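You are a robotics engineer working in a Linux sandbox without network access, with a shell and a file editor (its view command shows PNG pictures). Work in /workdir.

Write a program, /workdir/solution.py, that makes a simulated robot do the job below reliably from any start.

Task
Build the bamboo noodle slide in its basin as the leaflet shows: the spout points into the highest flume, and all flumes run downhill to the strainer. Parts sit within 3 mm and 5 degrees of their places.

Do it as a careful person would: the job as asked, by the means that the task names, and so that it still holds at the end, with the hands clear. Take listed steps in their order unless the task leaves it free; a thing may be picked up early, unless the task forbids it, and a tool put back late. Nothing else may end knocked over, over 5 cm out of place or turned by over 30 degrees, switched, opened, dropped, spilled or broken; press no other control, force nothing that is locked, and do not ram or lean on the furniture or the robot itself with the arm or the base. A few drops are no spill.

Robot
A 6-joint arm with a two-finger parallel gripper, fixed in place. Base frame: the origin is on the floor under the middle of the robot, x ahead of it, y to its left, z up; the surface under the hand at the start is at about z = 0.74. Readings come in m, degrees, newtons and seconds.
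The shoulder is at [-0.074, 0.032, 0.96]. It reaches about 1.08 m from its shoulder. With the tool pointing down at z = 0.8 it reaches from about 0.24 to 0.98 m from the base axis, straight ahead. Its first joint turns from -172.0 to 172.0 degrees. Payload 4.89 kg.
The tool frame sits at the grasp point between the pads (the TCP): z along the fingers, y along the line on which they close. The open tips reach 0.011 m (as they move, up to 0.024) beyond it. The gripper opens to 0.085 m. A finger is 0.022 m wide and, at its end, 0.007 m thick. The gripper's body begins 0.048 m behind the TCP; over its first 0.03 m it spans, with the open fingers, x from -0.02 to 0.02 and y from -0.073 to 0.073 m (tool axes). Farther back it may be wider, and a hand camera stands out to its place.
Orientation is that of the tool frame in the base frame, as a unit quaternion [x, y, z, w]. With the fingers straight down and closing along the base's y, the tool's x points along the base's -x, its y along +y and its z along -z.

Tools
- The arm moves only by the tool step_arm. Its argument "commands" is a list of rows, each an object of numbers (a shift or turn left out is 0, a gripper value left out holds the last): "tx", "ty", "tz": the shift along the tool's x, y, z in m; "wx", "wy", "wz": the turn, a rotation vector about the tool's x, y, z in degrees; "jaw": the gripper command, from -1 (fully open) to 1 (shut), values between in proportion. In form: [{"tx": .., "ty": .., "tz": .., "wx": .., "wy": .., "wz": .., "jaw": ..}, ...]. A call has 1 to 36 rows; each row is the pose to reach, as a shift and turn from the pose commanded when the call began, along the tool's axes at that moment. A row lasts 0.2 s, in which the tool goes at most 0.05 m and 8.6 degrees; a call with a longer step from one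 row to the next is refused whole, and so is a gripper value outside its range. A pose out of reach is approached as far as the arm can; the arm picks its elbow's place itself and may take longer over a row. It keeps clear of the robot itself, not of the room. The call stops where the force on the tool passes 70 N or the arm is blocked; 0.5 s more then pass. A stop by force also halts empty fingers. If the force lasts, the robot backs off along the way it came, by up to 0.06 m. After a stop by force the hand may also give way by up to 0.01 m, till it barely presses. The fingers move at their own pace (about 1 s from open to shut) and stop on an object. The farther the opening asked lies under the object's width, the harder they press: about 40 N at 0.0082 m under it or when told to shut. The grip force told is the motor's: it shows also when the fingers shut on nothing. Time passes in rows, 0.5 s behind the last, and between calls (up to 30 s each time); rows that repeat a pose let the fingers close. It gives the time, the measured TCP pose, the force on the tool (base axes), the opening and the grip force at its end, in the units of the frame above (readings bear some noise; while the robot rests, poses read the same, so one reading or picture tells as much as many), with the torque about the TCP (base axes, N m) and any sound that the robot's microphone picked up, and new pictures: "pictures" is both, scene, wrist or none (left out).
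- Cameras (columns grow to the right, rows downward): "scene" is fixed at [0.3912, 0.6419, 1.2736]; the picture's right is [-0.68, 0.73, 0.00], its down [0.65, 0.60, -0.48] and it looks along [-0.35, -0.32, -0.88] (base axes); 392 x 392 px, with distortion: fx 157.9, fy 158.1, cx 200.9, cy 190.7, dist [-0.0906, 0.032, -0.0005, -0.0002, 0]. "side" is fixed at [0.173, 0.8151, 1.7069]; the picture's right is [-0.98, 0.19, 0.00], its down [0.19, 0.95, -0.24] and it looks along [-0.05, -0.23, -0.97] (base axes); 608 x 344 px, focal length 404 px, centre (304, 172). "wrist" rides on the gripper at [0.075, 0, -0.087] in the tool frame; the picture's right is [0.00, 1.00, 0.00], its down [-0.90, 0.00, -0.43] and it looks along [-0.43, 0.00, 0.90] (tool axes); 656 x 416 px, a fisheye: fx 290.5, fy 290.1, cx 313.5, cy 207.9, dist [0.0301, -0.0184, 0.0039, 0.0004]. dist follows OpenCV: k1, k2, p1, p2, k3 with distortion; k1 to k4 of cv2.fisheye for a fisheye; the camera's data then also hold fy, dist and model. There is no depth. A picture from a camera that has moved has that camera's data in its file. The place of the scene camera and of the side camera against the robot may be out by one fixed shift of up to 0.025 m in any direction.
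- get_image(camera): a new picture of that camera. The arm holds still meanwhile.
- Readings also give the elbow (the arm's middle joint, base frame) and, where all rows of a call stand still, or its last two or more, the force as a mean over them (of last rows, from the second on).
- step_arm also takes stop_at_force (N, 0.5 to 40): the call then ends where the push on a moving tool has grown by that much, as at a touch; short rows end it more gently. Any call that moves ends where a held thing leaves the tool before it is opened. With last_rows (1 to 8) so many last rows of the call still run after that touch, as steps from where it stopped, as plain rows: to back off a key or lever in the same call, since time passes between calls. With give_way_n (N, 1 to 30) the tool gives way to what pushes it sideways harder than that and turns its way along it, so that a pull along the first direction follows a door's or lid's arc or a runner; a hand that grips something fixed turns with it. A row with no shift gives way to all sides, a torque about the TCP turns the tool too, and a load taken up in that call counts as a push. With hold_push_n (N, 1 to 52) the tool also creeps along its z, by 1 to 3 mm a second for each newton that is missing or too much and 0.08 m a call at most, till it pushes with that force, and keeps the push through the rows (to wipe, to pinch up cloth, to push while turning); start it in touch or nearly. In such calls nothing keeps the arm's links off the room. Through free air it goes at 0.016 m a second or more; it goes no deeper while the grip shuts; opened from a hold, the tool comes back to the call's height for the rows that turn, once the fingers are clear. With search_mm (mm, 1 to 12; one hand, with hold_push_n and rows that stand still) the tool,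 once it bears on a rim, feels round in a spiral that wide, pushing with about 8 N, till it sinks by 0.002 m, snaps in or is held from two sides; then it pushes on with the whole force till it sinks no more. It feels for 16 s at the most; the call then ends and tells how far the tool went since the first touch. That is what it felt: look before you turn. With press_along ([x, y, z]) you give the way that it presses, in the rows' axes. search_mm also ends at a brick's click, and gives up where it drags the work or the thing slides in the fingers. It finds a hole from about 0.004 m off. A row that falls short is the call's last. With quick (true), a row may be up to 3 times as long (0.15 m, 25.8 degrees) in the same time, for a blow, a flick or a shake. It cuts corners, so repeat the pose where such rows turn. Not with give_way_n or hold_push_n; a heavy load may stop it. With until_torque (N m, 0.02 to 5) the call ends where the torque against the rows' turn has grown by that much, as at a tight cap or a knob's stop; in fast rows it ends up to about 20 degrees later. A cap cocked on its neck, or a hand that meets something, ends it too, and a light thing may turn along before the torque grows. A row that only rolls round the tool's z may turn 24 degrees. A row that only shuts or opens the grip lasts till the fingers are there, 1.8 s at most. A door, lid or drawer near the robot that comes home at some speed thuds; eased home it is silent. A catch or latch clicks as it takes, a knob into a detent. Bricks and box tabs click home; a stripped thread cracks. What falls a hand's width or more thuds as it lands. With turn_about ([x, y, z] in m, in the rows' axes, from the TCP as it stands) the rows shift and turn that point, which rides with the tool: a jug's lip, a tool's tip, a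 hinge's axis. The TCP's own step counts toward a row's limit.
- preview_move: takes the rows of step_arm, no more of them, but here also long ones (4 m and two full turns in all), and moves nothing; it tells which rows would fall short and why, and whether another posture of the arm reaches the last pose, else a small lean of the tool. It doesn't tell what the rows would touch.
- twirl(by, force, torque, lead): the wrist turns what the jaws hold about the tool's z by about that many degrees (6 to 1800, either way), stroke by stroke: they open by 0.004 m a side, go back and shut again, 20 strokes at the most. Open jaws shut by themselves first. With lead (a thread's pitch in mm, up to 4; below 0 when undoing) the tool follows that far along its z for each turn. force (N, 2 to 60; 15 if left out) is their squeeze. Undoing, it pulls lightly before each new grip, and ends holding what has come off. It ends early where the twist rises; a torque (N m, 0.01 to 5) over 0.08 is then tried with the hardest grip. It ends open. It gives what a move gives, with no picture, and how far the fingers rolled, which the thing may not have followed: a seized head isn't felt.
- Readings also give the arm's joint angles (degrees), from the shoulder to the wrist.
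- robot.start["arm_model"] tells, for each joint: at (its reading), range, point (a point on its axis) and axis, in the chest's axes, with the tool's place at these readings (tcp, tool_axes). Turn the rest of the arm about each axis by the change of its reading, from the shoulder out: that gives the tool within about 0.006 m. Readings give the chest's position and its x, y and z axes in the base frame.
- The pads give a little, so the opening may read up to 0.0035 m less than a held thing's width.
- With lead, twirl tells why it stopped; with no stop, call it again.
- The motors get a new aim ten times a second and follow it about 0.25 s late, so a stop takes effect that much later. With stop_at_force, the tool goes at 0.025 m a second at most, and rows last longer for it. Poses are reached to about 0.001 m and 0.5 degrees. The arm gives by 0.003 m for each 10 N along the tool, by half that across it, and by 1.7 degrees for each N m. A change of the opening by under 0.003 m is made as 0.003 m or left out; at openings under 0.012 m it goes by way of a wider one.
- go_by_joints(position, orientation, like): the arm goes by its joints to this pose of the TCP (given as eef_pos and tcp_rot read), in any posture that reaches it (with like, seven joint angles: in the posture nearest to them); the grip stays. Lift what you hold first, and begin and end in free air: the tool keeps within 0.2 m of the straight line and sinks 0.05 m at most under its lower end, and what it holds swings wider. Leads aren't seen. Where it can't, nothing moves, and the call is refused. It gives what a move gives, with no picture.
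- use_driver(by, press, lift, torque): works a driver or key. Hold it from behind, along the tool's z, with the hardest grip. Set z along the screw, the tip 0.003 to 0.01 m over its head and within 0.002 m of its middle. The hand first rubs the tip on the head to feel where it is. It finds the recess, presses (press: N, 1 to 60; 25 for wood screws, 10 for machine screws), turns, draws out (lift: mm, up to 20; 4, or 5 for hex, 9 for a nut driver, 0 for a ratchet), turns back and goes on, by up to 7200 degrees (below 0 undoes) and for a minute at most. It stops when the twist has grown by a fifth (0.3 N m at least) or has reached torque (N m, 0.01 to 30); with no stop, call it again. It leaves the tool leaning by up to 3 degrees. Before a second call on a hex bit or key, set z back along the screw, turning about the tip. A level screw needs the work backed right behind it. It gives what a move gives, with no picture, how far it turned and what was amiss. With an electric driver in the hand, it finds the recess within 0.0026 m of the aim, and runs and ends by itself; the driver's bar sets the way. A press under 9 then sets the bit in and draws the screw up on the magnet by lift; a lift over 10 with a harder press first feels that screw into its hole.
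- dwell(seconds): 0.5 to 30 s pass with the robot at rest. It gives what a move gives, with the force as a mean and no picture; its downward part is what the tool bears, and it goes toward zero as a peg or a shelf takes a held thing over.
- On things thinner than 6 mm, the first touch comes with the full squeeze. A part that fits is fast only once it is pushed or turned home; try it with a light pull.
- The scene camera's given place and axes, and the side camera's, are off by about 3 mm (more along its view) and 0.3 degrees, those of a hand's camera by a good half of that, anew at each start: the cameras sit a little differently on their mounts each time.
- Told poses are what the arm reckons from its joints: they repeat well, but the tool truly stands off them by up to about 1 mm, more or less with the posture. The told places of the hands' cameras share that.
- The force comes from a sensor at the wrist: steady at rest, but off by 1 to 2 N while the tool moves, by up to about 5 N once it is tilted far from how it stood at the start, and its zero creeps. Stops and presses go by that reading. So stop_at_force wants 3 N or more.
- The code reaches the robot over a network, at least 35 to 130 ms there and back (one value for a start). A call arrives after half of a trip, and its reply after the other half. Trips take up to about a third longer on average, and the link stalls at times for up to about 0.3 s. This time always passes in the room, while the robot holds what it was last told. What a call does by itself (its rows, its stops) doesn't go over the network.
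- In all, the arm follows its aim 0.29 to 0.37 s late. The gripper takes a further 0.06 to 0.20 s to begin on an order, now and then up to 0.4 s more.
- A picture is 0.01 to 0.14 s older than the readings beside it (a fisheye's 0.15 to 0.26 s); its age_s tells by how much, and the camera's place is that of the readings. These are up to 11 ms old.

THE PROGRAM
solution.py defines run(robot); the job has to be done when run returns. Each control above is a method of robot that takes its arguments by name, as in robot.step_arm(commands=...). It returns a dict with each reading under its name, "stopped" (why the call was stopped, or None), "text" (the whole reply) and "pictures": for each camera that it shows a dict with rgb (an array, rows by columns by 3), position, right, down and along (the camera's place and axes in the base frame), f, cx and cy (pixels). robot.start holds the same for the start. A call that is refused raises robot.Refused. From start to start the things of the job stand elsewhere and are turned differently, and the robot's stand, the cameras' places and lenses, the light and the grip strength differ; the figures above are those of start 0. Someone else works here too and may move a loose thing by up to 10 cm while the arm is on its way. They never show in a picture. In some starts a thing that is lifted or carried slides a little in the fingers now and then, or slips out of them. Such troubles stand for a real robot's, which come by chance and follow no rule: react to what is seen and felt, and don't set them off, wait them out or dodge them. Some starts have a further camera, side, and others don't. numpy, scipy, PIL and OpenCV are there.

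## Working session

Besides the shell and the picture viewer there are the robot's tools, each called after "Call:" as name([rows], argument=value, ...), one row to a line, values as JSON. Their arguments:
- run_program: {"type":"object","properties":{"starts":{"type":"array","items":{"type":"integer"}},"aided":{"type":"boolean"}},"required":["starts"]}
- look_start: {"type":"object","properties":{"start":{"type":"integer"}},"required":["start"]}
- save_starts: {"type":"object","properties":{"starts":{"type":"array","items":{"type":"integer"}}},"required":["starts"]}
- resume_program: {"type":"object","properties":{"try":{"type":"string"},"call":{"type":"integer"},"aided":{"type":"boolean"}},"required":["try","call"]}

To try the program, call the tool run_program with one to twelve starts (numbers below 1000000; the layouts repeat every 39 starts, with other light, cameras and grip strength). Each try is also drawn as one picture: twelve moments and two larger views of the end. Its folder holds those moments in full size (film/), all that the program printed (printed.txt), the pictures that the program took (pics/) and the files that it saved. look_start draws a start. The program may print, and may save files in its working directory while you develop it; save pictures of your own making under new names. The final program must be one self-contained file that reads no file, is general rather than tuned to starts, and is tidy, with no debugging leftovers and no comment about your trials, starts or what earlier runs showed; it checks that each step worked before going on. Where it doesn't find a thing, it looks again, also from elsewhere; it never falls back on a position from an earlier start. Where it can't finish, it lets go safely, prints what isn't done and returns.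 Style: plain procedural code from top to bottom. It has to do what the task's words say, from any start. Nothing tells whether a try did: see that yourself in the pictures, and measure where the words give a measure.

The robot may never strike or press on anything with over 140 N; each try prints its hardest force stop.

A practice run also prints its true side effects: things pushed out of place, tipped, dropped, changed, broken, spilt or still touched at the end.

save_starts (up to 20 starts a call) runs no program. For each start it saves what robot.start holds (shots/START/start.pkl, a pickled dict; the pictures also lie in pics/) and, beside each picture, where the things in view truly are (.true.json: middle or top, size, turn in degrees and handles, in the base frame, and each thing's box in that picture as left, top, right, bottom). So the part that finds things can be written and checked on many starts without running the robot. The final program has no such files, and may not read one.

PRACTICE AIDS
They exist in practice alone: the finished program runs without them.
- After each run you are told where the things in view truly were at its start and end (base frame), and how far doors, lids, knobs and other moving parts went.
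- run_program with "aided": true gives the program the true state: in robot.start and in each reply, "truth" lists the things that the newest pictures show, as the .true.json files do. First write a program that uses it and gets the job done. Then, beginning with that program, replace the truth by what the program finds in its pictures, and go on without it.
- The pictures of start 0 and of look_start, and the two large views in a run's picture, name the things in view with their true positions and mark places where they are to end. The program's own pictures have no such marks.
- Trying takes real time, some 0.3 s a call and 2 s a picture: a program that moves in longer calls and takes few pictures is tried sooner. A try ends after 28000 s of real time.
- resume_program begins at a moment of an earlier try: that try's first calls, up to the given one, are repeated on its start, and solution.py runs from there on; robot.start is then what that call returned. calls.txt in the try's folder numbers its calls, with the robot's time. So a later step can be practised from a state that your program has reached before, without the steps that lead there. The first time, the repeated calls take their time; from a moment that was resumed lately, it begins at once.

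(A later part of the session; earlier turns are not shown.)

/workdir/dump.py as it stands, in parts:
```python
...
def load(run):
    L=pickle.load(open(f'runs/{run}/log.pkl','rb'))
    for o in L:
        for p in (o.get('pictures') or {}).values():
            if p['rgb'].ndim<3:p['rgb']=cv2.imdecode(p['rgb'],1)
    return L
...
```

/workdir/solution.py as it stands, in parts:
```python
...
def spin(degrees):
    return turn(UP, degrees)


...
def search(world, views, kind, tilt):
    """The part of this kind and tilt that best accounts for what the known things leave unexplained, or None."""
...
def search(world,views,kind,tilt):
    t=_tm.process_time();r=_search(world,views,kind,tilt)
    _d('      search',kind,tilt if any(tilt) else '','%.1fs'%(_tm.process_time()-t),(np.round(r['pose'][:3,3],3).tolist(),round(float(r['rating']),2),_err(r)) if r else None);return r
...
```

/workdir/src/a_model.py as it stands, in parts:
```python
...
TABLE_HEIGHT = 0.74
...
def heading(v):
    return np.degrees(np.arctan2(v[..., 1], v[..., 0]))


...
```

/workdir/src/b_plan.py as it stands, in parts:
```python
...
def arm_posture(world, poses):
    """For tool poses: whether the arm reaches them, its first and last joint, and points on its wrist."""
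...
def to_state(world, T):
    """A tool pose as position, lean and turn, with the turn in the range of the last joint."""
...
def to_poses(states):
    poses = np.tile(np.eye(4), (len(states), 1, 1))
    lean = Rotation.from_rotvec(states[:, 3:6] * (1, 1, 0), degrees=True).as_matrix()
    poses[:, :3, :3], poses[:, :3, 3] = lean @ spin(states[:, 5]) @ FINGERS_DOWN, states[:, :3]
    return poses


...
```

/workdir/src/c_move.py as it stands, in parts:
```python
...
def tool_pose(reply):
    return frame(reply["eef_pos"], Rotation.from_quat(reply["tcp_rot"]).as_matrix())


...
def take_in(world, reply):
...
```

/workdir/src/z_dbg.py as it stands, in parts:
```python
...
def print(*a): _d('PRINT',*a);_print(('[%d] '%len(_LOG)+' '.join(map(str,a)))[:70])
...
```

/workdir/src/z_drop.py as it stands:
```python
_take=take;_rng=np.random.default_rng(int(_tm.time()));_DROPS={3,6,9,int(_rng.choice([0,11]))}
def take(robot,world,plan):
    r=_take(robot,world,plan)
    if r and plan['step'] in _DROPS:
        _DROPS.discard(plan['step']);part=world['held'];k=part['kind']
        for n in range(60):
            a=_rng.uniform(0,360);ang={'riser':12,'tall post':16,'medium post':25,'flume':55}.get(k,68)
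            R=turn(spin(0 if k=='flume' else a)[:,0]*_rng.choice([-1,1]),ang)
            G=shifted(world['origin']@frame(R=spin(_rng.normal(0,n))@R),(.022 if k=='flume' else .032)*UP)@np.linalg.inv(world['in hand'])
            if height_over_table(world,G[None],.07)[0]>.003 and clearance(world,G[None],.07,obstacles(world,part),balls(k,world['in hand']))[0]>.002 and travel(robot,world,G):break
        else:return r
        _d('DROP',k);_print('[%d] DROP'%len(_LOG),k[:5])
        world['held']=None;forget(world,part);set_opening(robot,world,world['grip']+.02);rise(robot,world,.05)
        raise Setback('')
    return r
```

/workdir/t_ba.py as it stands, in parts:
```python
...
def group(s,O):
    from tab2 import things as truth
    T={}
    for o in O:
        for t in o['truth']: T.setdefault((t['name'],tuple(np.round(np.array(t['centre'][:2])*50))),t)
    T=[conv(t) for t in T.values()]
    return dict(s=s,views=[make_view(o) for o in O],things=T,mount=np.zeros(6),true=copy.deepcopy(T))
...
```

```bash
cd /workdir && sed -n '/^11[0-9] /,/^16[0-1] /p' runs/024_start123/dbg.txt | cut -c1-200 | grep -v "^      slide" | head -90; python - <<'E'
import pickle
L=pickle.load(open('runs/024_start123/log.pkl','rb'))
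print(type(L), len(L), L[0].keys() if isinstance(L[0],dict) else type(L[0]))
E
sed -n '186,194p' runs/024_start123/calls.txt | cut -c1-400
```

```text
110 266.7 travel<take<transfer [0.188, 0.3499, 0.8638] F [0.6, 1.6, 0.4] w 0.0421  
111 267.5 look<take<transfer [0.188, 0.3498, 0.8638] F [0.5, 1.6, 0.4] w 0.0421  
      refit medium post True 2595 0.87 0.81 d [0.3, -0.2, 0.0, -0.0, -0.0, 0.0] err [0.7, -0.8, -0.0]  tilt 0/0.0
112 269.1 glide<take<transfer [0.1863, 0.3494, 0.8647] F [0.6, 0.7, 0.0] w 0.0421  
113 273.5 feel_down<take<transfer [0.1867, 0.3498, 0.8098] F [-0.1, -0.2, 0.9] w 0.0421  
114 274.4 look<take<transfer [0.1867, 0.3498, 0.81] F [0.1, 0.3, 0.6] w 0.0421  
      refit medium post True 4654 0.82 0.74 d [-0.0, 0.3, -0.0, -0.0, -0.0, -0.0] err [0.7, -0.4, -0.0]  tilt 0/0.0
115 276.7 set_opening<take<transfer [0.1867, 0.3498, 0.81] F [-0.1, 0.7, 1.0] w 0.0257  
116 278.0 glide<rise<take [0.1867, 0.3497, 0.8279] F [0.1, 0.6, -0.2] w 0.0257  
117 279.6 travel<carry<transfer [0.1869, 0.3499, 0.9267] F [0.8, 0.6, -0.3] w 0.0 ['stopped in row 5: the held thing left the tool; the commanded pose is '] stopped in row 5: the held thing left the t
PRINT Setback: the medium post slipped out of the fingers.
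118 284.2 travel<look_from<survey [0.2371, 0.3803, 1.0285] F [-0.2, 0.3, -1.1] w 0.0848  
119 288.7 travel<look_from<survey [0.2846, 0.3754, 1.0699] F [0.2, 0.4, 0.5] w 0.0848  
120 289.5 look<look_from<survey [0.2845, 0.3755, 1.0698] F [0.2, 0.6, 0.5] w 0.0848  
121 291.7 travel<look_from<survey [0.1548, 0.4197, 1.0706] F [0.6, 0.5, 0.4] w 0.0848  
122 292.5 look<look_from<survey [0.1549, 0.4196, 1.0707] F [0.7, 0.3, 0.6] w 0.0848  
123 294.4 travel<look_from<survey [0.145, 0.5473, 1.0693] F [-0.2, -0.1, 0.7] w 0.0848  
124 295.3 look<look_from<survey [0.1451, 0.5472, 1.0695] F [-0.6, -0.2, 0.4] w 0.0848  
125 297.4 travel<look_from<survey [0.1272, 0.7163, 1.0693] F [0.6, 0.6, -0.1] w 0.0848  
126 298.3 look<look_from<survey [0.1274, 0.7161, 1.0695] F [0.4, 1.0, -0.1] w 0.0848  
127 300.4 travel<look_from<survey [0.2875, 0.715, 1.0701] F [-0.2, -0.1, 0.2] w 0.0848  
128 301.3 look<look_from<survey [0.2874, 0.715, 1.0701] F [-0.1, 0.1, 0.2] w 0.0848  
      refit flume True 19007 0.96 0.96 d [0.4, -0.4, -0.0, -0.6, -0.2, 0.2] err [0.7, -0.3, -0.0] -0.3 tilt 0/0.7
      refit strainer True 6267 0.95 0.94 d [-0.1, 0.1, 0.0, -0.1, 0.2, -0.0] err [0.2, -0.7, 0.0]  tilt 0/0.2
      refit flume True 14101 0.92 0.86 d [0.2, -0.2, 0.0, 0.0, 0.0, 0.0] err [1.0, -0.3, 0.0] -0.3 tilt 0/0.0
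      refit flume True 11454 0.89 0.86 d [0.1, -0.3, 0.0, 0.0, 0.0, 0.1] err [0.6, -0.7, 0.0] 0.2 tilt 0/0.0
      refit spout cup True 3176 0.75 0.82 d [-0.0, 0.0, -0.0, -0.0, 0.0, -0.2] err [0.4, -1.0, 0.0] -0.4 tilt 0/0.0
      refit riser True 6837 0.88 0.87 d [0.1, 0.1, -0.0, 0.0, 0.0, 0.0] err [0.9, -0.7, -0.0]  tilt 0/0.0
      refit tall post True 4640 0.86 0.82 d [0.3, -0.2, -0.0, 0.0, -0.0, -0.0] err [0.5, -0.8, -0.0]  tilt 0/0.0
      refit tall post True 3306 0.87 0.86 d [0.2, -0.0, -0.0, 0.0, 0.0, 0.0] err [0.7, -0.5, -0.0]  tilt 0/0.0
      refit medium post True 1629 0.83 0.89 d [0.0, -0.1, -0.0, 0.0, -0.0, 0.0] err [0.6, -1.2, -0.0]  tilt 0/0.0
      search medium post  0.3s None
      search medium post (0, 90, 0) 2.6s ([0.198, 0.32, 0.752], 0.88, 'err [20.5, 34.1, 16.0]  tilt 90/90.2')
      refit medium post False 1561 0.00 0.01 d [-0.0, -0.0, 0.0, -0.0, 0.0, -0.0] err [40.8, 171.9, 12.0]  tilt 90/0.0
      refit medium post False 2430 0.00 0.00 d [-0.0, 0.0, 0.0, -0.0, 0.0, -0.0] err [-122.2, 165.3, 8.0]  tilt 0/0.0
STEP 4 medium post merit 20.9 lean 0 0
129 327.2 travel<take<transfer [0.4224, 0.2923, 0.8816] F [0.4, 0.7, -0.3] w 0.0424  
130 328.3 travel<take<transfer [0.4216, 0.2902, 0.8644] F [0.2, 0.7, 0.4] w 0.0424  
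131 329.1 look<take<transfer [0.4216, 0.2902, 0.8645] F [0.0, 0.5, 0.7] w 0.0424  
      refit medium post True 2488 0.88 0.91 d [0.2, 0.3, 0.0, -0.0, -0.0, -0.0] err [0.8, -0.9, -0.0]  tilt 0/0.0
132 330.4 glide<take<transfer [0.4219, 0.2912, 0.8646] F [0.4, 0.1, 0.7] w 0.0424  
133 334.9 feel_down<take<transfer [0.4223, 0.2916, 0.8096] F [0.0, 0.4, -0.4] w 0.0424  
134 335.7 look<take<transfer [0.4224, 0.2916, 0.8098] F [0.3, 0.5, -0.5] w 0.0424  
      refit medium post True 5096 0.85 0.84 d [-0.2, -0.0, 0.0, 0.0, -0.0, -0.0] err [0.6, -0.9, -0.0]  tilt 0/0.0
135 337.7 set_opening<take<transfer [0.4223, 0.2916, 0.8098] F [0.1, 0.7, 0.0] w 0.0257  
136 338.9 glide<rise<take [0.4223, 0.2915, 0.8276] F [0.0, 0.0, -0.4] w 0.0257  
137 343.6 travel<carry<transfer [0.3133, 0.3804, 1.0176] F [0.3, -0.6, -0.7] w 0.0257  
138 348.1 travel<carry<transfer [0.2181, 0.4581, 0.8529] F [0.4, 0.5, -0.8] w 0.0257  
139 348.9 look<measure<carry [0.2181, 0.4581, 0.8531] F [0.5, 0.7, -0.4] w 0.0257  
      refit medium post True 4254 0.88 0.92 d [-0.2, 0.1, 0.7, 0.4, 0.1, -0.0] err [0.8, -0.4, -0.0]  tilt 0/0.4
140 350.4 glide<seat<transfer [0.2174, 0.4584, 0.8335] F [0.7, 0.4, -0.3] w 0.0257  
141 351.3 look<measure<seat [0.2173, 0.4584, 0.8336] F [0.7, 0.2, -0.6] w 0.0257  
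      refit medium post True 4279 0.87 0.92 d [0.0, 0.2, -0.4, -0.0, 0.0, -0.0] err [0.3, -0.4, 0.1]  tilt 0/0.2
142 352.9 glide<seat<transfer [0.2173, 0.4584, 0.8336] F [0.5, 0.1, -0.4] w 0.0257  
143 355.2 feel_down<seat<transfer [0.2177, 0.4585, 0.8175] F [0.3, 1.3, 0.5] w 0.0257 ['stopped in row 9: the force on the tool changed by as much as was aske'] stopped in row 9: the force on the tool
      depth [-0.1, -0.1, -0.0] nudge [0. 0. 0.]
144 356.0 look<measure<seat [0.2178, 0.4585, 0.8175] F [0.1, 1.1, 0.0] w 0.0257  
      refit medium post True 4280 0.85 0.86 d [0.2, -0.2, -0.0, -0.0, 0.1, -0.0] err [1.0, -0.1, -0.0]  tilt 0/0.3
145 357.9 set_opening<let_go<transfer [0.2178, 0.4585, 0.8175] F [0.7, 0.8, 0.1] w 0.0351  
146 359.6 glide<rise<let_go [0.2177, 0.4579, 0.8725] F [0.7, 0.5, -0.1] w 0.0351  
147 360.4 look<transfer [0.2177, 0.4579, 0.8724] F [0.5, 0.4, -0.5] w 0.0351  
      refit medium post True 2685 0.88 0.92 d [-0.4, -0.6, 0.7, 0.2, 0.0, 0.0] err [1.2, -0.1, 0.7]  tilt 0/0.2
STEP None medium post merit -7.1 lean 10 8
148 366.1 travel<take<transfer [0.0982, 0.4442, 0.9924] F [0.3, 0.3, 0.0] w 0.0424  
149 370.7 travel<take<transfer [0.1656, 0.2866, 0.827] F [0.2, 0.6, 0.8] w 0.0424  
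150 371.6 travel<take<transfer [0.166, 0.288, 0.827] F [0.4, 0.7, -0.3] w 0.0424  
151 372.5 look<take<transfer [0.166, 0.2879, 0.8271] F [0.2, 0.8, -0.2] w 0.0424  
      refit medium post True 4860 0.88 0.94 d [-0.9, -0.4, -0.3, -0.0, -0.3, -0.0] err [20.3, 34.6, 16.9]  tilt 90/89.9
152 373.7 glide<take<transfer [0.1656, 0.2869, 0.8271] F [-0.3, 1.1, -0.3] w 0.0424  
153 378.1 feel_down<take<transfer [0.1754, 0.2872, 0.7735] F [0.4, 0.5, 0.6] w 0.0424  
154 379.0 look<take<transfer [0.1754, 0.2872, 0.7737] F [0.4, 0.9, 0.4] w 0.0424  
      refit medium post True 8860 0.92 0.86 d [-0.5, -0.0, 0.6, 0.1, -0.2, -0.0] err [20.0, 34.1, 17.5]  tilt 90/89.7
155 380.6 set_opening<take<transfer [0.1755, 0.2873, 0.7738] F [0.4, 0.7, 0.9] w 0.0257  
156 381.9 glide<rise<take [0.1753, 0.287, 0.7914] F [0.7, 0.9, 0.0] w 0.0257  
157 386.6 travel<carry<transfer [0.2057, 0.3034, 0.8093] F [0.6, 0.9, 0.4] w 0.0257  
158 387.4 look<measure<carry [0.2058, 0.3034, 0.8094] F [0.6, 0.7, 0.2] w 0.0257  
      refit medium post True 8231 0.94 0.88 d [-0.4, 0.5, -1.3, -0.1, 0.5, 0.0] err [41.1, -0.8, 15.8]  tilt 91/91.0
159 388.9 glide<seat<transfer [0.2049, 0.3058, 0.7902] F [0.5, 1.2, 0.4] w 0.0257  
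160 389.8 look<measure<seat [0.2049, 0.3058, 0.7903] F [0.5, 1.2, 0.1] w 0.0257  
<class 'list'> 195 dict_keys(['stopped', 'text', 'time_s', 'eef_pos', 'tcp_rot', 'ft_force', 'ft_torque', 'gripper_width', 'grip_force', 'joint angles', 'elbow', 'chest position', 'chest axes', 'truth', 'arm_model', 'tag', 'pictures', 'world'])
186 442.1 s step_arm
187 443.5 s step_arm
188 444.4 s step_arm
189 445.3 s step_arm
190 446.1 s step_arm
191 447.0 s step_arm
192 451.7 s step_arm
193 455.7 s step_arm
194 456.6 s step_arm
```

```bash
cd /workdir && cat src/z_dbg.py mkres.py build.sh
```

```text
# ================================================================ DEBUG
import pickle as _pk, time as _tm, traceback as _tb, sys as _sys, copy as _cp
_L0=_sys._getframe().f_lineno;_OUT=[];_LOG=[];_W=[None];_TR=[None];_print=print
def _d(*a): _OUT.append(' '.join(map(str,a)))
def print(*a): _d('PRINT',*a);_print(('[%d] '%len(_LOG)+' '.join(map(str,a)))[:70])
def _mv(T): return np.round(np.r_[T[:3,3]*1000,Rotation.from_matrix(T[:3,:3]).as_rotvec(degrees=True)],1).tolist()
_NAMES={'short':'short post','medium':'medium post','tall':'tall post','riser':'riser','flume':'flume','cup':'spout cup','strainer':'strainer','basin':'basin','leaflet':'leaflet'}
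def _conv(t):
    k=([v for n,v in _NAMES.items() if n in t['name']]+[t['name']])[0]
    R=spin(t['yaw']);p=np.array(t['centre']);p[2]=t['foot_top_z'][0]
    if k=='spout cup':p=p-R[:,0]*.0145
    if k=='leaflet':p=p-R[:,1]*.0965
    return dict(kind=k,pose=frame(p,R),tilt=t['tilt'])
def _err(t):
    C=[u for u in (_TR[0] or []) if u['kind']==t['kind']]
    if not C:return ''
    c=min(C,key=lambda u:np.linalg.norm((u['pose']-t['pose'])[:3,3]))
    return 'err %s %s tilt %s/%.1f'%(np.round((t['pose']-c['pose'])[:3,3]*1000,1).tolist(),'' if t['kind'] in ROUND else round(float(wrap(heading(t['pose'][:3,0])-heading(c['pose'][:3,0]))),1),c['tilt'],angle_between(t['pose'][:3,2],UP))
_STD=('time_s','eef_pos','tcp_rot','ft_force','ft_torque','gripper_width','grip_force','joint angles','elbow','chest position','chest axes','mean force',"joints allow a turn about the tool's z of")
_take_in=take_in
def take_in(world,o):
    _W[0]=world
    tag='<'.join([f.name for f in _tb.extract_stack() if f.name in _TAGS and f.lineno<_L0][::-1][:3])
    e={k:v for k,v in o.items() if k!='pictures'};e['tag']=tag
    if o.get('pictures'):
        e['pictures']={c:{**p,'rgb':cv2.imencode('.png',np.ascontiguousarray(p['rgb']),[cv2.IMWRITE_PNG_COMPRESSION,1])[1]} for c,p in o['pictures'].items()}
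        e['world']=_cp.deepcopy(world)
        if o.get('truth'):_TR[0]=[_conv(t) for t in o['truth']]
    _LOG.append(e)
    extra=[l[:70] for l in o['text'].split('\n') if l.split(':')[0] not in _STD and 'picture' not in l]
    _d('%3d %.1f'%(len(_LOG)-1,o['time_s']),tag,o['eef_pos'],'F',o['ft_force'],'w',o['gripper_width'],extra or '',o['stopped'] or '')
    _take_in(world,o)
_TAGS={'look','look_from','glide','feel_down','rise','travel','set_opening','take','measure','carry','seat','let_go','put_back','transfer','survey','calibrate','locate_basin','locate_leaflet'}
_judge=judge
_refit=refit
def refit(world,views,part,*a,**k):
    p=part['pose'];r=_refit(world,views,part,*a,**k)
    _d('      refit',part['kind'],r,'%d %.2f %.2f'%_judge(views,part,things_but(world,part)),'d',_mv(np.linalg.inv(p)@part['pose']),_err(part));return r
_refit_slide=refit_slide
def refit_slide(world,views,*a,**k):
    p=world['basin']['pose'];r=_refit_slide(world,views,*a,**k)
    _d('      slide','%d %.2f %.2f'%r,np.array(_mv(np.linalg.inv(p)@world['basin']['pose']))[[0,1,5]].tolist(),_err(world['basin']),('mount',_mv(world['mount'])) if len(a)>2 else '');return r
_search=search
def search(world,views,kind,tilt):
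    t=_tm.process_time();r=_search(world,views,kind,tilt)
    _d('      search',kind,tilt if any(tilt) else '','%.1fs'%(_tm.process_time()-t),(np.round(r['pose'][:3,3],3).tolist(),round(float(r['rating']),2),_err(r)) if r else None);return r
_transfer=transfer
def transfer(robot,world,plan):
    _d('STEP',plan['step'],plan['part']['kind'],'merit %.1f'%plan['merit'],'lean',round(angle_between(-(plan['part']['pose']@plan['hold'])[:3,2],UP)),round(angle_between(-(plan['goal']@plan['hold'])[:3,2],UP)))
    if plan['step'] is None:_print('[%d] aside'%len(_LOG),plan['part']['kind'])
    return _transfer(robot,world,plan)
_feel_down=feel_down
def feel_down(robot,world,*a):
    r=_feel_down(robot,world,*a)
    f=_sys._getframe(1)
    if f.f_code.co_name=='seat':_d('      depth',np.round((world['tool']-over(world,f.f_locals['goal'],0))[:3,3]*1000,1).tolist(),'nudge',f.f_locals['nudge']*1000)
    return r
_run=run
def run(robot):
    try:_run(robot)
    except BaseException:
        _d(_tb.format_exc());raise
    finally:
        _d('cpu %.0f'%_tm.process_time())
        _pk.dump(_LOG,open('log.pkl','wb'));open('dbg.txt','w').write('\n'.join(_OUT)+'\n')
"""python mkres.py RUN IDX script.py : solution.py = sources + script (defines run(robot), has WORLD) + debug wrapper"""
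import sys,pickle,base64,zlib
L=pickle.load(open(f'runs/{sys.argv[1]}/log.pkl','rb'));w=L[int(sys.argv[2])]['world']
s=''.join(open(f'src/{f}.py').read() for f in('a_model','b_plan','c_move','d_shape','e_see','f_find','g_job'))
s=s.replace('    world = {"table"','    world = WORLD or {"table"')
s+='\nimport pickle,base64,zlib\nWORLD=pickle.loads(zlib.decompress(base64.b64decode(%r)))\n'%base64.b64encode(zlib.compress(pickle.dumps(w)))
s+=(open(sys.argv[3]).read() if sys.argv[3:] else '')+open('src/z_dbg.py').read()
open('solution.py','w').write(s)
cd /workdir
cat src/a_model.py src/b_plan.py src/c_move.py src/d_shape.py src/e_see.py src/f_find.py src/g_job.py > solution.py
[ "$1" = final ] || cat src/z_dbg.py >> solution.py
[ "$1" = drop ] && cat src/z_drop.py >> solution.py
python -c "import solution"
```

```bash
cd /workdir && python - <<'E'
import pickle,numpy as np,solution as S
L=pickle.load(open('runs/024_start123/log.pkl','rb'))
w=L[185]['world']
for i in (183,184,185,186,187,191,192):
    e=L[i]; T=S.tool_pose(e)
    g,f,l,j=S.arm_posture(w,T[None])
    print(i,e['joint angles'],g,f.round(1),l.round(1),S.to_state(w,T).round(3), e['elbow'])
    if i in(186,187,191,192):print('   ',[l for l in e['text'].split('\n') if 'reach' in l or 'allow' in l], e['stopped'])
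print(L[0]['arm_model'])
print(w['shoulder'])
E
```

```text
183 [-18.4, 34.9, 0.0, 150.7, 102.8, 39.0, 5.3] [ True] [-18.4] [5.2] [  0.225   0.285   0.8    80.185  29.899 110.758] [0.293, -0.0702, 1.3091]
184 [-18.6, 19.6, 0.0, 151.3, 88.1, 39.2, 5.3] [ True] [-18.6] [5.3] [  0.224   0.284   0.855  80.137  29.702 110.629] [0.1971, -0.0391, 1.3598]
185 [-18.6, 19.6, 0.0, 151.3, 88.1, 39.2, 5.3] [ True] [-18.6] [5.2] [  0.224   0.284   0.855  80.145  29.807 110.758] [0.1971, -0.0391, 1.3598]
186 [-25.3, 5.2, 0.0, 152.0, 73.6, 45.8, 4.2] [ True] [-25.3] [4.2] [  0.216   0.261   0.903  80.129  29.597 110.501] [0.098, -0.01, 1.3829]
    ["out of reach, approached as far as the arm can: row 3 (row 3: the arm would meet the robot's body; short by 0.034 m and 0.0 degrees)", "joints allow a turn about the tool's z of: [170.0, -20.0]"] None
187 [-24.9, 5.3, 0.0, 151.7, 73.2, 45.6, 4.0] [ True] [-25.] [3.9] [  0.216   0.262   0.904  80.266  29.819 110.758] [0.0991, -0.0101, 1.3828]
    ["out of reach, approached as far as the arm can: row 1 (row 1: the arm would meet the robot's body; short by 0.019 m and 0.0 degrees)", "joints allow a turn about the tool's z of: [0.0, -20.0]"] None
191 [-24.9, 5.3, 0.0, 151.7, 73.2, 45.6, 4.0] [ True] [-24.9] [3.9] [  0.216   0.262   0.904  80.192  30.004 110.886] [0.0991, -0.0101, 1.3828]
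    ["out of reach, approached as far as the arm can: row 1 (row 1: the arm would meet the robot's body; short by 0.021 m and 0.0 degrees)", "joints allow a turn about the tool's z of: [0.0, -20.0]"] None
192 [28.1, -15.4, 0.0, 133.7, 125.6, 45.7, 67.6] [ True] [28.1] [67.6] [  0.229   0.434   1.025  41.961  15.727 143.444] [-0.0431, -0.047, 1.3701]
    ["joints allow a turn about the tool's z of: [100.0, -240.0]"] None
{'at': [16.38, 4.44, 0.0, 109.72, 114.18, 90.0, 16.38], 'range': [[-170.0, 170.0], [-95.0, 112.0], [0.0, 0.0], [2.0, 164.0], [-66.0, 273.0], [-170.0, 170.0], [-175.0, 175.0]], 'point': [[0.06, 0.0, 0.0], [0.0211, 0.1324, 0.0], [0.0211, 0.1324, 0.0], [0.0896, 0.016, 0.4237], [0.4327, 0.1169, 0.2633], [0.3969, 0.2387, 0.2633], [0.4929, 0.2669, 0.1633]], 'axis': [[0.0, 0.0, 1.0], [-0.282, 0.9594, 0.0], [0.0, 0.0, 0.0], [-0.282, 0.9594, 0.0], [0.282, -0.9594, 0.0], [-0.9594, -0.282, -0.0004], [0.0003, 0.0002, -1.0]], 'slides': [False, False, False, False, False, False, False], 'tcp': [0.4929, 0.2669, 0.0213], 'tool_axes': [[-1.0, 0.0001, -0.0003], [0.0001, 1.0, 0.0002], [0.0003, 0.0002, -1.0]]}
[5.990e-02 1.000e-04 9.601e-01]
```

View /workdir/runs/024_start123/film.png

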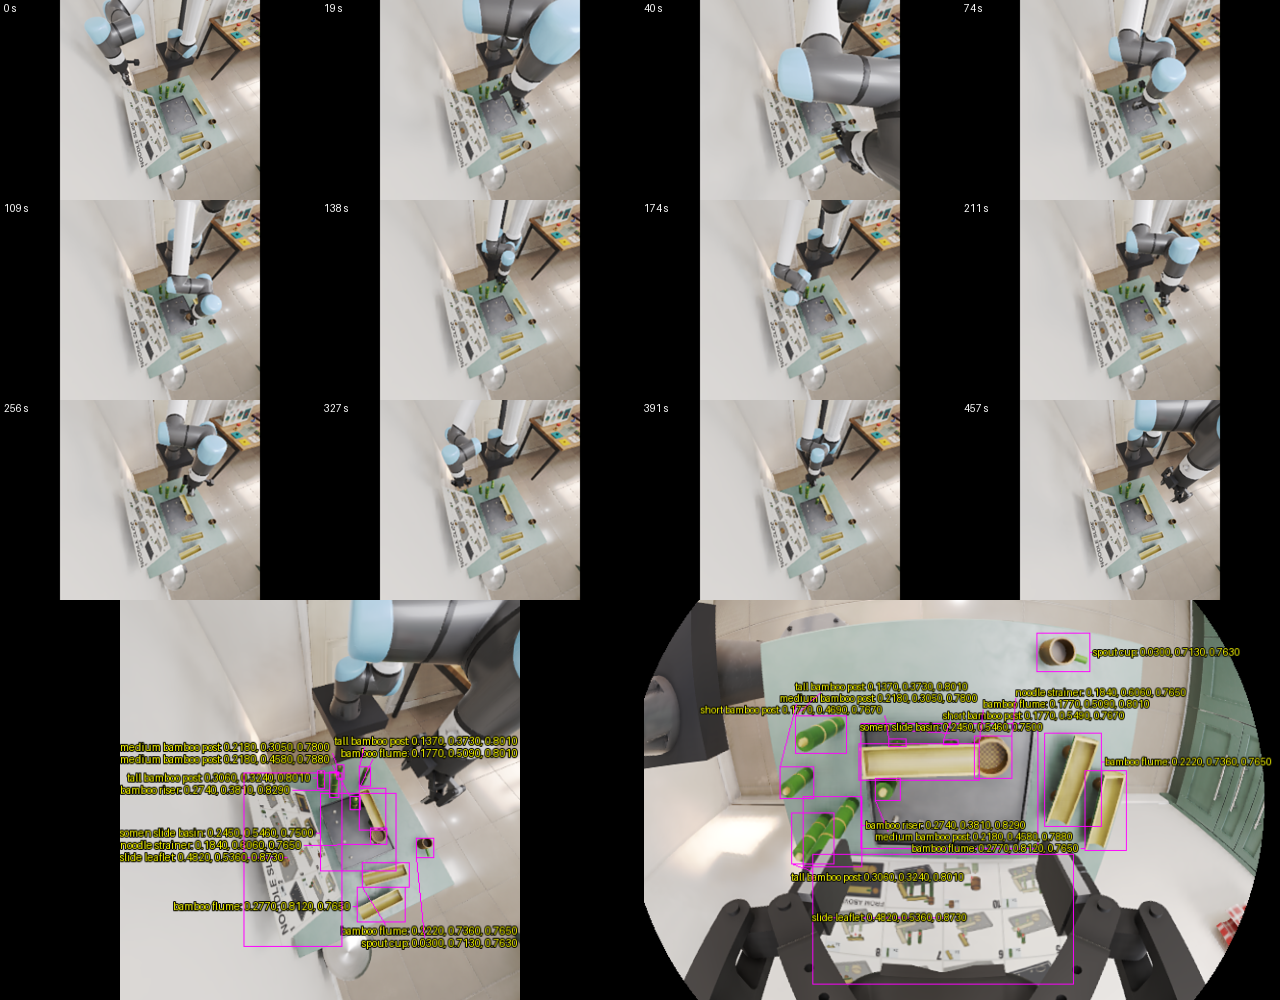

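```bash
cd /workdir && cat src/a_model.py src/b_plan.py src/c_move.py > solution.py && cat >> solution.py <<'E'
import pickle,re
def run(robot):
    s=robot.start
    world={"table":TABLE_HEIGHT,"shoulder":np.add(s["chest position"],s["arm_model"]["point"][0]),"held":None}
    take_in(world,s)
    rng=np.random.default_rng(int(abs(s['eef_pos'][0])*1e4))
    a=to_state(world,world['tool']);out=[]
    az0=heading(a[:3]-world['shoulder'])
    while len(out)<450:
        r=rng.uniform(0.2,0.5);az=np.radians(az0+rng.uniform(-40,40))
        lean=rng.uniform(0,90);d=rng.uniform(0,2*np.pi)
        b=np.r_[world['shoulder'][:2]+r*np.array([np.cos(az),np.sin(az)]),rng.uniform(0.77,1.1),lean*np.cos(d),lean*np.sin(d),rng.uniform(-180,180)]
        T=to_poses(b[None]);g,f,l,j=arm_posture(world,T)
        if not g[0]:continue
        if np.linalg.norm(j[0,0]-world['shoulder'])>0.36:continue
        b=to_state(world,T[0])
        t=np.linspace(0,1,31)[1:];t=1-(1-t)**1.7
        P=to_poses(a+np.outer(t,b-a))
        if not arm_posture(world,P)[0].all():continue
        rows=[]
        for T in np.linalg.inv(world['tool'])@P:
            v=np.r_[T[:3,3],Rotation.from_matrix(T[:3,:3]).as_rotvec(degrees=True)]
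            rows.append(dict(zip(("tx","ty","tz","wx","wy","wz"),v.tolist())))
        try:o=robot.preview_move(commands=rows)['text']
        except robot.Refused as e:o='REF '+str(e)
        out.append((P,o))
    pickle.dump((world,out),open('pv.pkl','wb'))
E
python -c "import solution"
```

```text
(no output)
```

Call:
run_program(starts=[123,0], aided=true)

```text
start 123: the program ran to its end; ended at 31 s after 450 calls; force stops 0; side effects: none; picture: runs/025_start123/film.png
truly, at the start (base frame, m): somen slide basin middle [0.246, 0.546, 0.75], turned -90.0 degrees; short bamboo post middle [0.326, 0.376, 0.759], turned 56.0 degrees; short bamboo post middle [0.118, 0.303, 0.759], turned 100.0 degrees; bamboo flume middle [0.069, 0.56, 0.765], turned -88.0 degrees; medium bamboo post middle [0.421, 0.292, 0.78], turned -71.0 degrees; medium bamboo post middle [0.187, 0.35, 0.78], turned 93.0 degrees; bamboo flume middle [0.222, 0.736, 0.765], turned -7.0 degrees; tall bamboo post middle [0.137, 0.373, 0.801], turned -83.0 degrees; tall bamboo post middle [0.306, 0.324, 0.801], turned -92.0 degrees; bamboo flume middle [0.277, 0.812, 0.765], turned 3.0 degrees; bamboo riser middle [0.274, 0.381, 0.829], turned -103.0 degrees; spout cup middle [0.03, 0.713, 0.763], turned 83.0 degrees; noodle strainer middle [0.148, 0.821, 0.757], turned -179.0 degrees; slide leaflet middle [0.482, 0.536, 0.873], turned -91.0 degrees
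truly, at the end (base frame, m): somen slide basin middle [0.246, 0.546, 0.75], turned -90.0 degrees; short bamboo post middle [0.326, 0.376, 0.759], turned 56.0 degrees; short bamboo post middle [0.118, 0.303, 0.759], turned 100.0 degrees; bamboo flume middle [0.069, 0.56, 0.765], turned -88.0 degrees; medium bamboo post middle [0.421, 0.292, 0.78], turned -71.0 degrees; medium bamboo post middle [0.187, 0.35, 0.78], turned 93.0 degrees; bamboo flume middle [0.222, 0.736, 0.765], turned -7.0 degrees; tall bamboo post middle [0.137, 0.373, 0.801], turned -83.0 degrees; tall bamboo post middle [0.306, 0.324, 0.801], turned -92.0 degrees; bamboo flume middle [0.277, 0.812, 0.765], turned 3.0 degrees; bamboo riser middle [0.274, 0.381, 0.829], turned -103.0 degrees; spout cup middle [0.03, 0.713, 0.763], turned 83.0 degrees; noodle strainer middle [0.148, 0.821, 0.757], turned -179.0 degrees; slide leaflet middle [0.482, 0.536, 0.873], turned -91.0 degrees

start 0: the program ran to its end; ended at 39 s after 450 calls; force stops 0; side effects: none; picture: runs/025_start0/film.png
truly, at the start (base frame, m): somen slide basin middle [0.252, 0.562, 0.75], turned -90.0 degrees; short bamboo post middle [0.14, 0.401, 0.759], turned 100.0 degrees; short bamboo post middle [0.139, 0.319, 0.759], turned 142.0 degrees; bamboo flume middle [0.063, 0.545, 0.765], turned -91.0 degrees; medium bamboo post middle [0.254, 0.328, 0.78], turned 179.0 degrees; medium bamboo post middle [0.308, 0.357, 0.78], turned 116.0 degrees; bamboo flume middle [0.286, 0.749, 0.765], turned -1.0 degrees; tall bamboo post middle [0.223, 0.398, 0.801], turned -73.0 degrees; tall bamboo post middle [0.202, 0.31, 0.801], turned -63.0 degrees; bamboo flume middle [0.275, 0.813, 0.765],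 turned 4.0 degrees; bamboo riser middle [0.353, 0.279, 0.829], turned -66.0 degrees; spout cup middle [0.058, 0.673, 0.763], turned -150.0 degrees; noodle strainer middle [0.143, 0.787, 0.757], turned -26.0 degrees; slide leaflet middle [0.48, 0.556, 0.873], turned -88.0 degrees
truly, at the end (base frame, m): somen slide basin middle [0.252, 0.562, 0.75], turned -90.0 degrees; short bamboo post middle [0.14, 0.401, 0.759], turned 100.0 degrees; short bamboo post middle [0.139, 0.319, 0.759], turned 142.0 degrees; bamboo flume middle [0.063, 0.545, 0.765], turned -91.0 degrees; medium bamboo post middle [0.254, 0.328, 0.78], turned 179.0 degrees; medium bamboo post middle [0.308, 0.357, 0.78], turned 116.0 degrees; bamboo flume middle [0.286, 0.749, 0.765], turned -1.0 degrees; tall bamboo post middle [0.223, 0.398, 0.801], turned -73.0 degrees; tall bamboo post middle [0.202, 0.31, 0.801], turned -63.0 degrees; bamboo flume middle [0.275, 0.813, 0.765], turned 4.0 degrees; bamboo riser middle [0.353, 0.279, 0.829], turned -66.0 degrees; spout cup middle [0.058, 0.673, 0.763], turned -150.0 degrees; noodle strainer middle [0.143, 0.787, 0.757], turned -26.0 degrees; slide leaflet middle [0.48, 0.556, 0.873], turned -88.0 degrees
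```

```bash
cd /workdir && cat > t_self.py <<'E'
import pickle,numpy as np,re,collections,importlib,sys
import solution as S
rows=[];why=collections.Counter()
for r in ('025_start123','025_start0'):
    w,out=pickle.load(open(f'runs/{r}/pv.pkl','rb'))
    for P,o in out:
        m=re.search(r'row (\d+): ([^;)]*)',o)
        k=int(m.group(1))-1 if m else 30
        why[m.group(2) if m else o[:60]]+=1
        J=S.arm_posture(w,P)
        for i in range(min(k+1,30)):
            rows.append((i==k,P[i],J[1][i],J[2][i],J[3][i]-w['shoulder'],w['shoulder'],m.group(2) if m else ''))
print(why)
pickle.dump(rows,open('v/rows.pkl','wb'))
for bad,T,f,l,j,sh,y in rows:
    if bad:
        R=S.spin(f)
        print(y[:30],'first %.0f last %.0f'%(f,l),'wrist',(j[0]@R).round(3),'link',((j[1]-j[0])@R*10).round(1),'z',(T[:3,2]@R).round(2),'reach %.3f'%np.linalg.norm(j[2]))
E
python t_self.py | head -70
```

```text
Counter({'every row is in reach': 709, "the arm would meet the robot's body": 117, 'joint 6 at its end (1 is at the shoulder': 46, 'joint 4 at its end (1 is at the shoulder': 27, "the arm can't take that pose from this posture": 1})
the arm would meet the robot's first 26 last 160 wrist [ 0.198  0.134 -0.009] link [-0.4  0.  -0.9] z [ 0.9  -0.08 -0.43] reach 0.184
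the arm would meet the robot's first -27 last 97 wrist [0.235 0.134 0.063] link [-0.4 -0.   0.9] z [-0.84  0.4  -0.36] reach 0.249
joint 4 at its end (1 is at th first 4 last -137 wrist [ 0.235  0.134 -0.077] link [-0.4  0.  -0.9] z [ 0.91  0.08 -0.41] reach 0.256
joint 6 at its end (1 is at th first 23 last -145 wrist [ 0.295  0.134 -0.028] link [-0.9  0.  -0.4] z [ 0.25  0.81 -0.52] reach 0.217
the arm would meet the robot's first 29 last 27 wrist [ 0.332  0.134 -0.085] link [-0.4 -0.   0.9] z [-0.36 -0.92 -0.15] reach 0.294
the arm would meet the robot's first 8 last -8 wrist [ 0.308  0.134 -0.11 ] link [-0.2 -0.  -1. ] z [ 0.67 -0.73 -0.13] reach 0.356
the arm would meet the robot's first -17 last 150 wrist [ 0.325  0.134 -0.089] link [-0.4 -0.   0.9] z [-0.87  0.37 -0.33] reach 0.289
joint 4 at its end (1 is at th first -23 last 66 wrist [ 0.233  0.134 -0.049] link [-0.3 -0.  -1. ] z [ 0.48  0.87 -0.13] reach 0.253
the arm would meet the robot's first -46 last 41 wrist [0.191 0.134 0.158] link [-0.9 -0.   0.3] z [-0.32  0.4  -0.86] reach 0.215
the arm would meet the robot's first -63 last -123 wrist [0.216 0.134 0.105] link [-0.9 -0.   0.5] z [-0.45  0.43 -0.78] reach 0.202
joint 6 at its end (1 is at th first -33 last 151 wrist [0.222 0.134 0.196] link [-1.  0. -0.] z [ 0.    0.65 -0.76] reach 0.231
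joint 6 at its end (1 is at th first -46 last 140 wrist [0.215 0.134 0.174] link [-1.   0.  -0.2] z [ 0.11  0.75 -0.65] reach 0.196
the arm would meet the robot's first -24 last 145 wrist [0.237 0.134 0.138] link [-0.8 -0.   0.6] z [-0.51  0.55 -0.67] reach 0.253
the arm would meet the robot's first 46 last 56 wrist [0.304 0.134 0.042] link [-0.4  0.  -0.9] z [ 0.47 -0.87 -0.17] reach 0.274
the arm would meet the robot's first -9 last -66 wrist [0.265 0.134 0.056] link [-0.2 -0.   1. ] z [-0.9   0.41 -0.15] reach 0.293
the arm would meet the robot's first -38 last -13 wrist [0.245 0.134 0.026] link [-0.7  0.   0.7] z [-0.65  0.36 -0.67] reach 0.198
joint 4 at its end (1 is at th first 32 last 50 wrist [ 0.219  0.134 -0.033] link [-0.4 -0.  -0.9] z [ 0.79 -0.53 -0.31] reach 0.221
the arm would meet the robot's first -51 last -60 wrist [0.219 0.134 0.12 ] link [-0.5 -0.   0.9] z [-0.73  0.54 -0.41] reach 0.268
the arm would meet the robot's first -24 last 135 wrist [ 0.311  0.134 -0.121] link [-0.1 -0.   1. ] z [-0.91  0.41 -0.08] reach 0.303
joint 4 at its end (1 is at th first 6 last 1 wrist [0.237 0.134 0.004] link [-0.1  0.  -1. ] z [ 0.92 -0.38 -0.1 ] reach 0.246
the arm would meet the robot's first 55 last -132 wrist [0.264 0.134 0.15 ] link [-0.9 -0.  -0.5] z [ 0.25 -0.85 -0.46] reach 0.204
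the arm would meet the robot's first -57 last 50 wrist [0.152 0.134 0.189] link [-0.9 -0.   0.5] z [-0.39  0.59 -0.71] reach 0.246
the arm would meet the robot's first -55 last 71 wrist [0.183 0.134 0.065] link [-0.5 -0.   0.9] z [-0.66  0.63 -0.4 ] reach 0.199
joint 6 at its end (1 is at th first -51 last 126 wrist [0.178 0.134 0.183] link [-1.  -0.   0.2] z [-0.11  0.73 -0.67] reach 0.214
joint 6 at its end (1 is at th first -39 last 122 wrist [0.277 0.134 0.19 ] link [-0.8 -0.   0.6] z [-0.26  0.9  -0.36] reach 0.316
the arm would meet the robot's first -50 last -60 wrist [0.157 0.134 0.221] link [-0.9 -0.   0.4] z [-0.37  0.26 -0.89] reach 0.267
the arm would meet the robot's first 36 last 52 wrist [0.336 0.134 0.103] link [-0.9 -0.   0.5] z [-0.25 -0.84 -0.48] reach 0.288
joint 6 at its end (1 is at th first 19 last -136 wrist [0.231 0.134 0.038] link [-0.4  0.  -0.9] z [ 0.67  0.69 -0.29] reach 0.199
the arm would meet the robot's first -33 last -54 wrist [0.245 0.134 0.081] link [-0. -0.  1.] z [-0.85  0.53 -0.03] reach 0.301
joint 6 at its end (1 is at th first 31 last -150 wrist [0.314 0.134 0.054] link [-0.9 -0.   0.3] z [-0.34  0.   -0.94] reach 0.237
the arm would meet the robot's first -25 last 145 wrist [ 0.305  0.134 -0.025] link [-0.6 -0.   0.8] z [-0.72  0.35 -0.6 ] reach 0.246
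joint 4 at its end (1 is at th first -11 last 11 wrist [ 0.208  0.134 -0.042] link [-0.4 -0.  -0.9] z [ 0.84  0.38 -0.39] reach 0.213
the arm would meet the robot's first 66 last -112 wrist [0.267 0.134 0.071] link [-1.   0.   0.1] z [-0.08 -0.71 -0.7 ] reach 0.186
joint 4 at its end (1 is at th first 16 last 35 wrist [ 0.217  0.134 -0.024] link [-0.3  0.  -1. ] z [ 0.85  0.46 -0.26] reach 0.222
the arm would meet the robot's first -43 last 81 wrist [0.193 0.134 0.118] link [-0.5 -0.   0.9] z [-0.75  0.5  -0.44] reach 0.249
joint 6 at its end (1 is at th first -24 last 153 wrist [0.282 0.134 0.164] link [-0.9 -0.   0.4] z [-0.42  0.24 -0.88] reach 0.282
the arm would meet the robot's first -13 last -32 wrist [0.248 0.134 0.048] link [-0.5  0.   0.9] z [-0.78  0.47 -0.42] reach 0.242
the arm would meet the robot's first -50 last 35 wrist [0.222 0.134 0.025] link [-0.3 -0.   0.9] z [-0.71  0.65 -0.26] reach 0.222
joint 4 at its end (1 is at th first 24 last 122 wrist [ 0.189  0.134 -0.004] link [-0.3  0.  -0.9] z [ 0.69 -0.67 -0.26] reach 0.182
the arm would meet the robot's first -55 last -40 wrist [0.219 0.134 0.101] link [-0.8 -0.   0.7] z [-0.52  0.62 -0.59] reach 0.221
joint 6 at its end (1 is at th first 49 last -136 wrist [ 0.248  0.134 -0.017] link [-0.3 -0.  -1. ] z [ 0.96 -0.09 -0.28] reach 0.247
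the arm would meet the robot's first -32 last -64 wrist [0.209 0.134 0.152] link [-0.7  0.   0.7] z [-0.65  0.46 -0.61] reach 0.265
joint 4 at its end (1 is at th first 38 last -58 wrist [ 0.233  0.134 -0.035] link [-0.3  0.  -1. ] z [ 0.96 -0.12 -0.26] reach 0.245
the arm would meet the robot's first -17 last -128 wrist [0.307 0.134 0.069] link [-0.4 -0.   0.9] z [-0.86  0.31 -0.41] reach 0.309
the arm would meet the robot's first -63 last -6 wrist [0.272 0.134 0.036] link [-0.4 -0.   0.9] z [-0.83  0.44 -0.35] reach 0.266
the arm would meet the robot's first -30 last 56 wrist [0.228 0.134 0.132] link [-0.8 -0.   0.6] z [-0.56  0.49 -0.66] reach 0.248
the arm would meet the robot's first 8 last -34 wrist [ 0.237  0.134 -0.032] link [-0.9  0.  -0.5] z [ 0.29  0.82 -0.5 ] reach 0.172
joint 6 at its end (1 is at th first -24 last 159 wrist [0.268 0.134 0.186] link [-1.   0.  -0.1] z [ 0.11  0.54 -0.84] reach 0.241
joint 6 at its end (1 is at th first 46 last -137 wrist [0.281 0.134 0.162] link [-0.9  0.  -0.4] z [ 0.44 -0.   -0.9 ] reach 0.225
the arm would meet the robot's first -62 last -119 wrist [0.195 0.134 0.043] link [-0.7 -0.   0.7] z [-0.54  0.62 -0.57] reach 0.165
the arm would meet the robot's first -16 last -67 wrist [0.237 0.134 0.088] link [-0.6  0.   0.8] z [-0.68  0.52 -0.52] reach 0.242
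the arm would meet the robot's first -51 last 109 wrist [0.323 0.134 0.063] link [-0.3  0.   1. ] z [-0.82  0.51 -0.26] reach 0.333
joint 4 at its end (1 is at th first -16 last 37 wrist [ 0.216  0.134 -0.04 ] link [-0.4 -0.  -0.9] z [ 0.92  0.18 -0.35] reach 0.225
the arm would meet the robot's first -20 last 24 wrist [0.213 0.134 0.096] link [-0.6 -0.   0.8] z [-0.61  0.6  -0.51] reach 0.228
joint 6 at its end (1 is at th first 8 last -164 wrist [0.237 0.134 0.125] link [-0.9 -0.  -0.5] z [ 0.42  0.57 -0.71] reach 0.168
joint 4 at its end (1 is at th first 15 last 69 wrist [ 0.197  0.134 -0.034] link [-0.4  0.  -0.9] z [ 0.8  -0.51 -0.33] reach 0.203
the arm would meet the robot's first -44 last -79 wrist [0.204 0.134 0.109] link [-0.8 -0.   0.6] z [-0.44  0.66 -0.61] reach 0.208
the arm would meet the robot's first -28 last 128 wrist [0.256 0.134 0.075] link [-0.4 -0.   0.9] z [-0.71  0.64 -0.28] reach 0.277
the arm would meet the robot's first -28 last -48 wrist [0.212 0.134 0.145] link [-0.6 -0.   0.8] z [-0.72  0.47 -0.51] reach 0.275
the arm would meet the robot's first 0 last -80 wrist [ 0.203  0.134 -0.019] link [-0.5  0.  -0.9] z [ 0.86  0.23 -0.45] reach 0.189
the arm would meet the robot's first -56 last 118 wrist [ 0.233  0.134 -0.001] link [-0.7  0.   0.7] z [-0.69  0.29 -0.66] reach 0.178
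the arm would meet the robot's first 28 last 51 wrist [0.367 0.134 0.089] link [-0.9  0.   0.4] z [-0.21 -0.85 -0.49] reach 0.303
the arm would meet the robot's first -55 last 107 wrist [0.291 0.134 0.035] link [-0.3 -0.   0.9] z [-0.85  0.44 -0.29] reach 0.289
the arm would meet the robot's first -61 last 84 wrist [0.171 0.134 0.12 ] link [-0.5 -0.   0.8] z [-0.66  0.62 -0.42] reach 0.236
the arm would meet the robot's first -49 last 105 wrist [0.216 0.134 0.189] link [-0.6 -0.   0.8] z [-0.75  0.34 -0.57] reach 0.310
joint 6 at its end (1 is at th first -43 last 129 wrist [0.262 0.134 0.237] link [-0.9 -0.   0.4] z [-0.27  0.73 -0.62] reach 0.325
the arm would meet the robot's first -26 last -110 wrist [0.163 0.134 0.213] link [-1.  0.  0.] z [-0.03  0.06 -1.  ] reach 0.224
the arm would meet the robot's first -38 last -10 wrist [0.193 0.134 0.191] link [-0.7 -0.   0.7] z [-0.58  0.54 -0.61] reach 0.286
the arm would meet the robot's first -33 last 110 wrist [0.206 0.134 0.093] link [-0.7 -0.   0.7] z [-0.6   0.48 -0.65] reach 0.209Traceback (most recent call last):
  File "/workdir/t_self.py", line 18, in <module>
    print(y[:30],'first %.0f last %.0f'%(f,l),'wrist',(j[0]@R).round(3),'link',((j[1]-j[0])@R*10).round(1),'z',(T[:3,2]@R).round(2),'reach %.3f'%np.linalg.norm(j[2]))
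    ~~~~~^^^^^^^^^^^^^^^^^^^^^^^^^^^^^^^^^^^^^^^^^^^^^^^^^^^^^^^^^^^^^^^^^^^^^^^^^^^^^^^^^^^^^^^^^^^^^^^^^^^^^^^^^^^^^^^^^^^^^^^^^^^^^^^^^^^^^^^^^^^^^^^^^^^^^^^^^^^^^
BrokenPipeError: [Errno 32] Broken pipe
```

```bash
cd /workdir && python - <<'E'
import pickle,re
w,out=pickle.load(open('runs/025_start123/pv.pkl','rb'))
seen={}
for P,o in out:
    m=re.search(r'row (\d+): ([^;)]*)',o);k=m.group(2) if m else ''
    if seen.get(k,0)<2:seen[k]=seen.get(k,0)+1;print(o[:500],'\n--')
E
```

```text
every row is in reach 
--
every row is in reach 
--
would fall short: row 28, 29, 30 (row 28: the arm would meet the robot's body; short by 0.004 m and 3.0 degrees; another posture of the arm reaches the last pose) 
--
would fall short: row 21, 22, 23, 24, 25, 26, 27, 28, 29, 30 (row 21: the arm would meet the robot's body; short by 0.005 m and 3.0 degrees; no clear posture reaches the last pose from here) 
--
would fall short: row 28, 29, 30 (row 28: joint 4 at its end (1 is at the shoulder); short by 0.004 m and 2.0 degrees; another posture of the arm reaches the last pose) 
--
would fall short: row 24, 25, 26, 27, 28, 29, 30 (row 24: joint 6 at its end (1 is at the shoulder); short by 0.002 m and 24.0 degrees; another posture of the arm reaches the last pose) 
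--
would fall short: row 27, 28, 29, 30 (row 27: joint 4 at its end (1 is at the shoulder); short by 0.004 m and 3.0 degrees; another posture of the arm reaches the last pose) 
--
would fall short: row 19, 20, 21, 22, 23, 24, 25, 26, 27, 28, 29, 30 (row 19: joint 6 at its end (1 is at the shoulder); short by 0.001 m and 25.0 degrees; another posture of the arm reaches the last pose) 
--
would fall short: row 24, 25, 26, 27, 28, 29, 30 (row 24: the arm can't take that pose from this posture; short by 0.003 m and 118.0 degrees; no clear posture reaches the last pose from here; it does with the tool turned by [-9.0, 7.0, 10.0] degrees about the base axes) 
--
```

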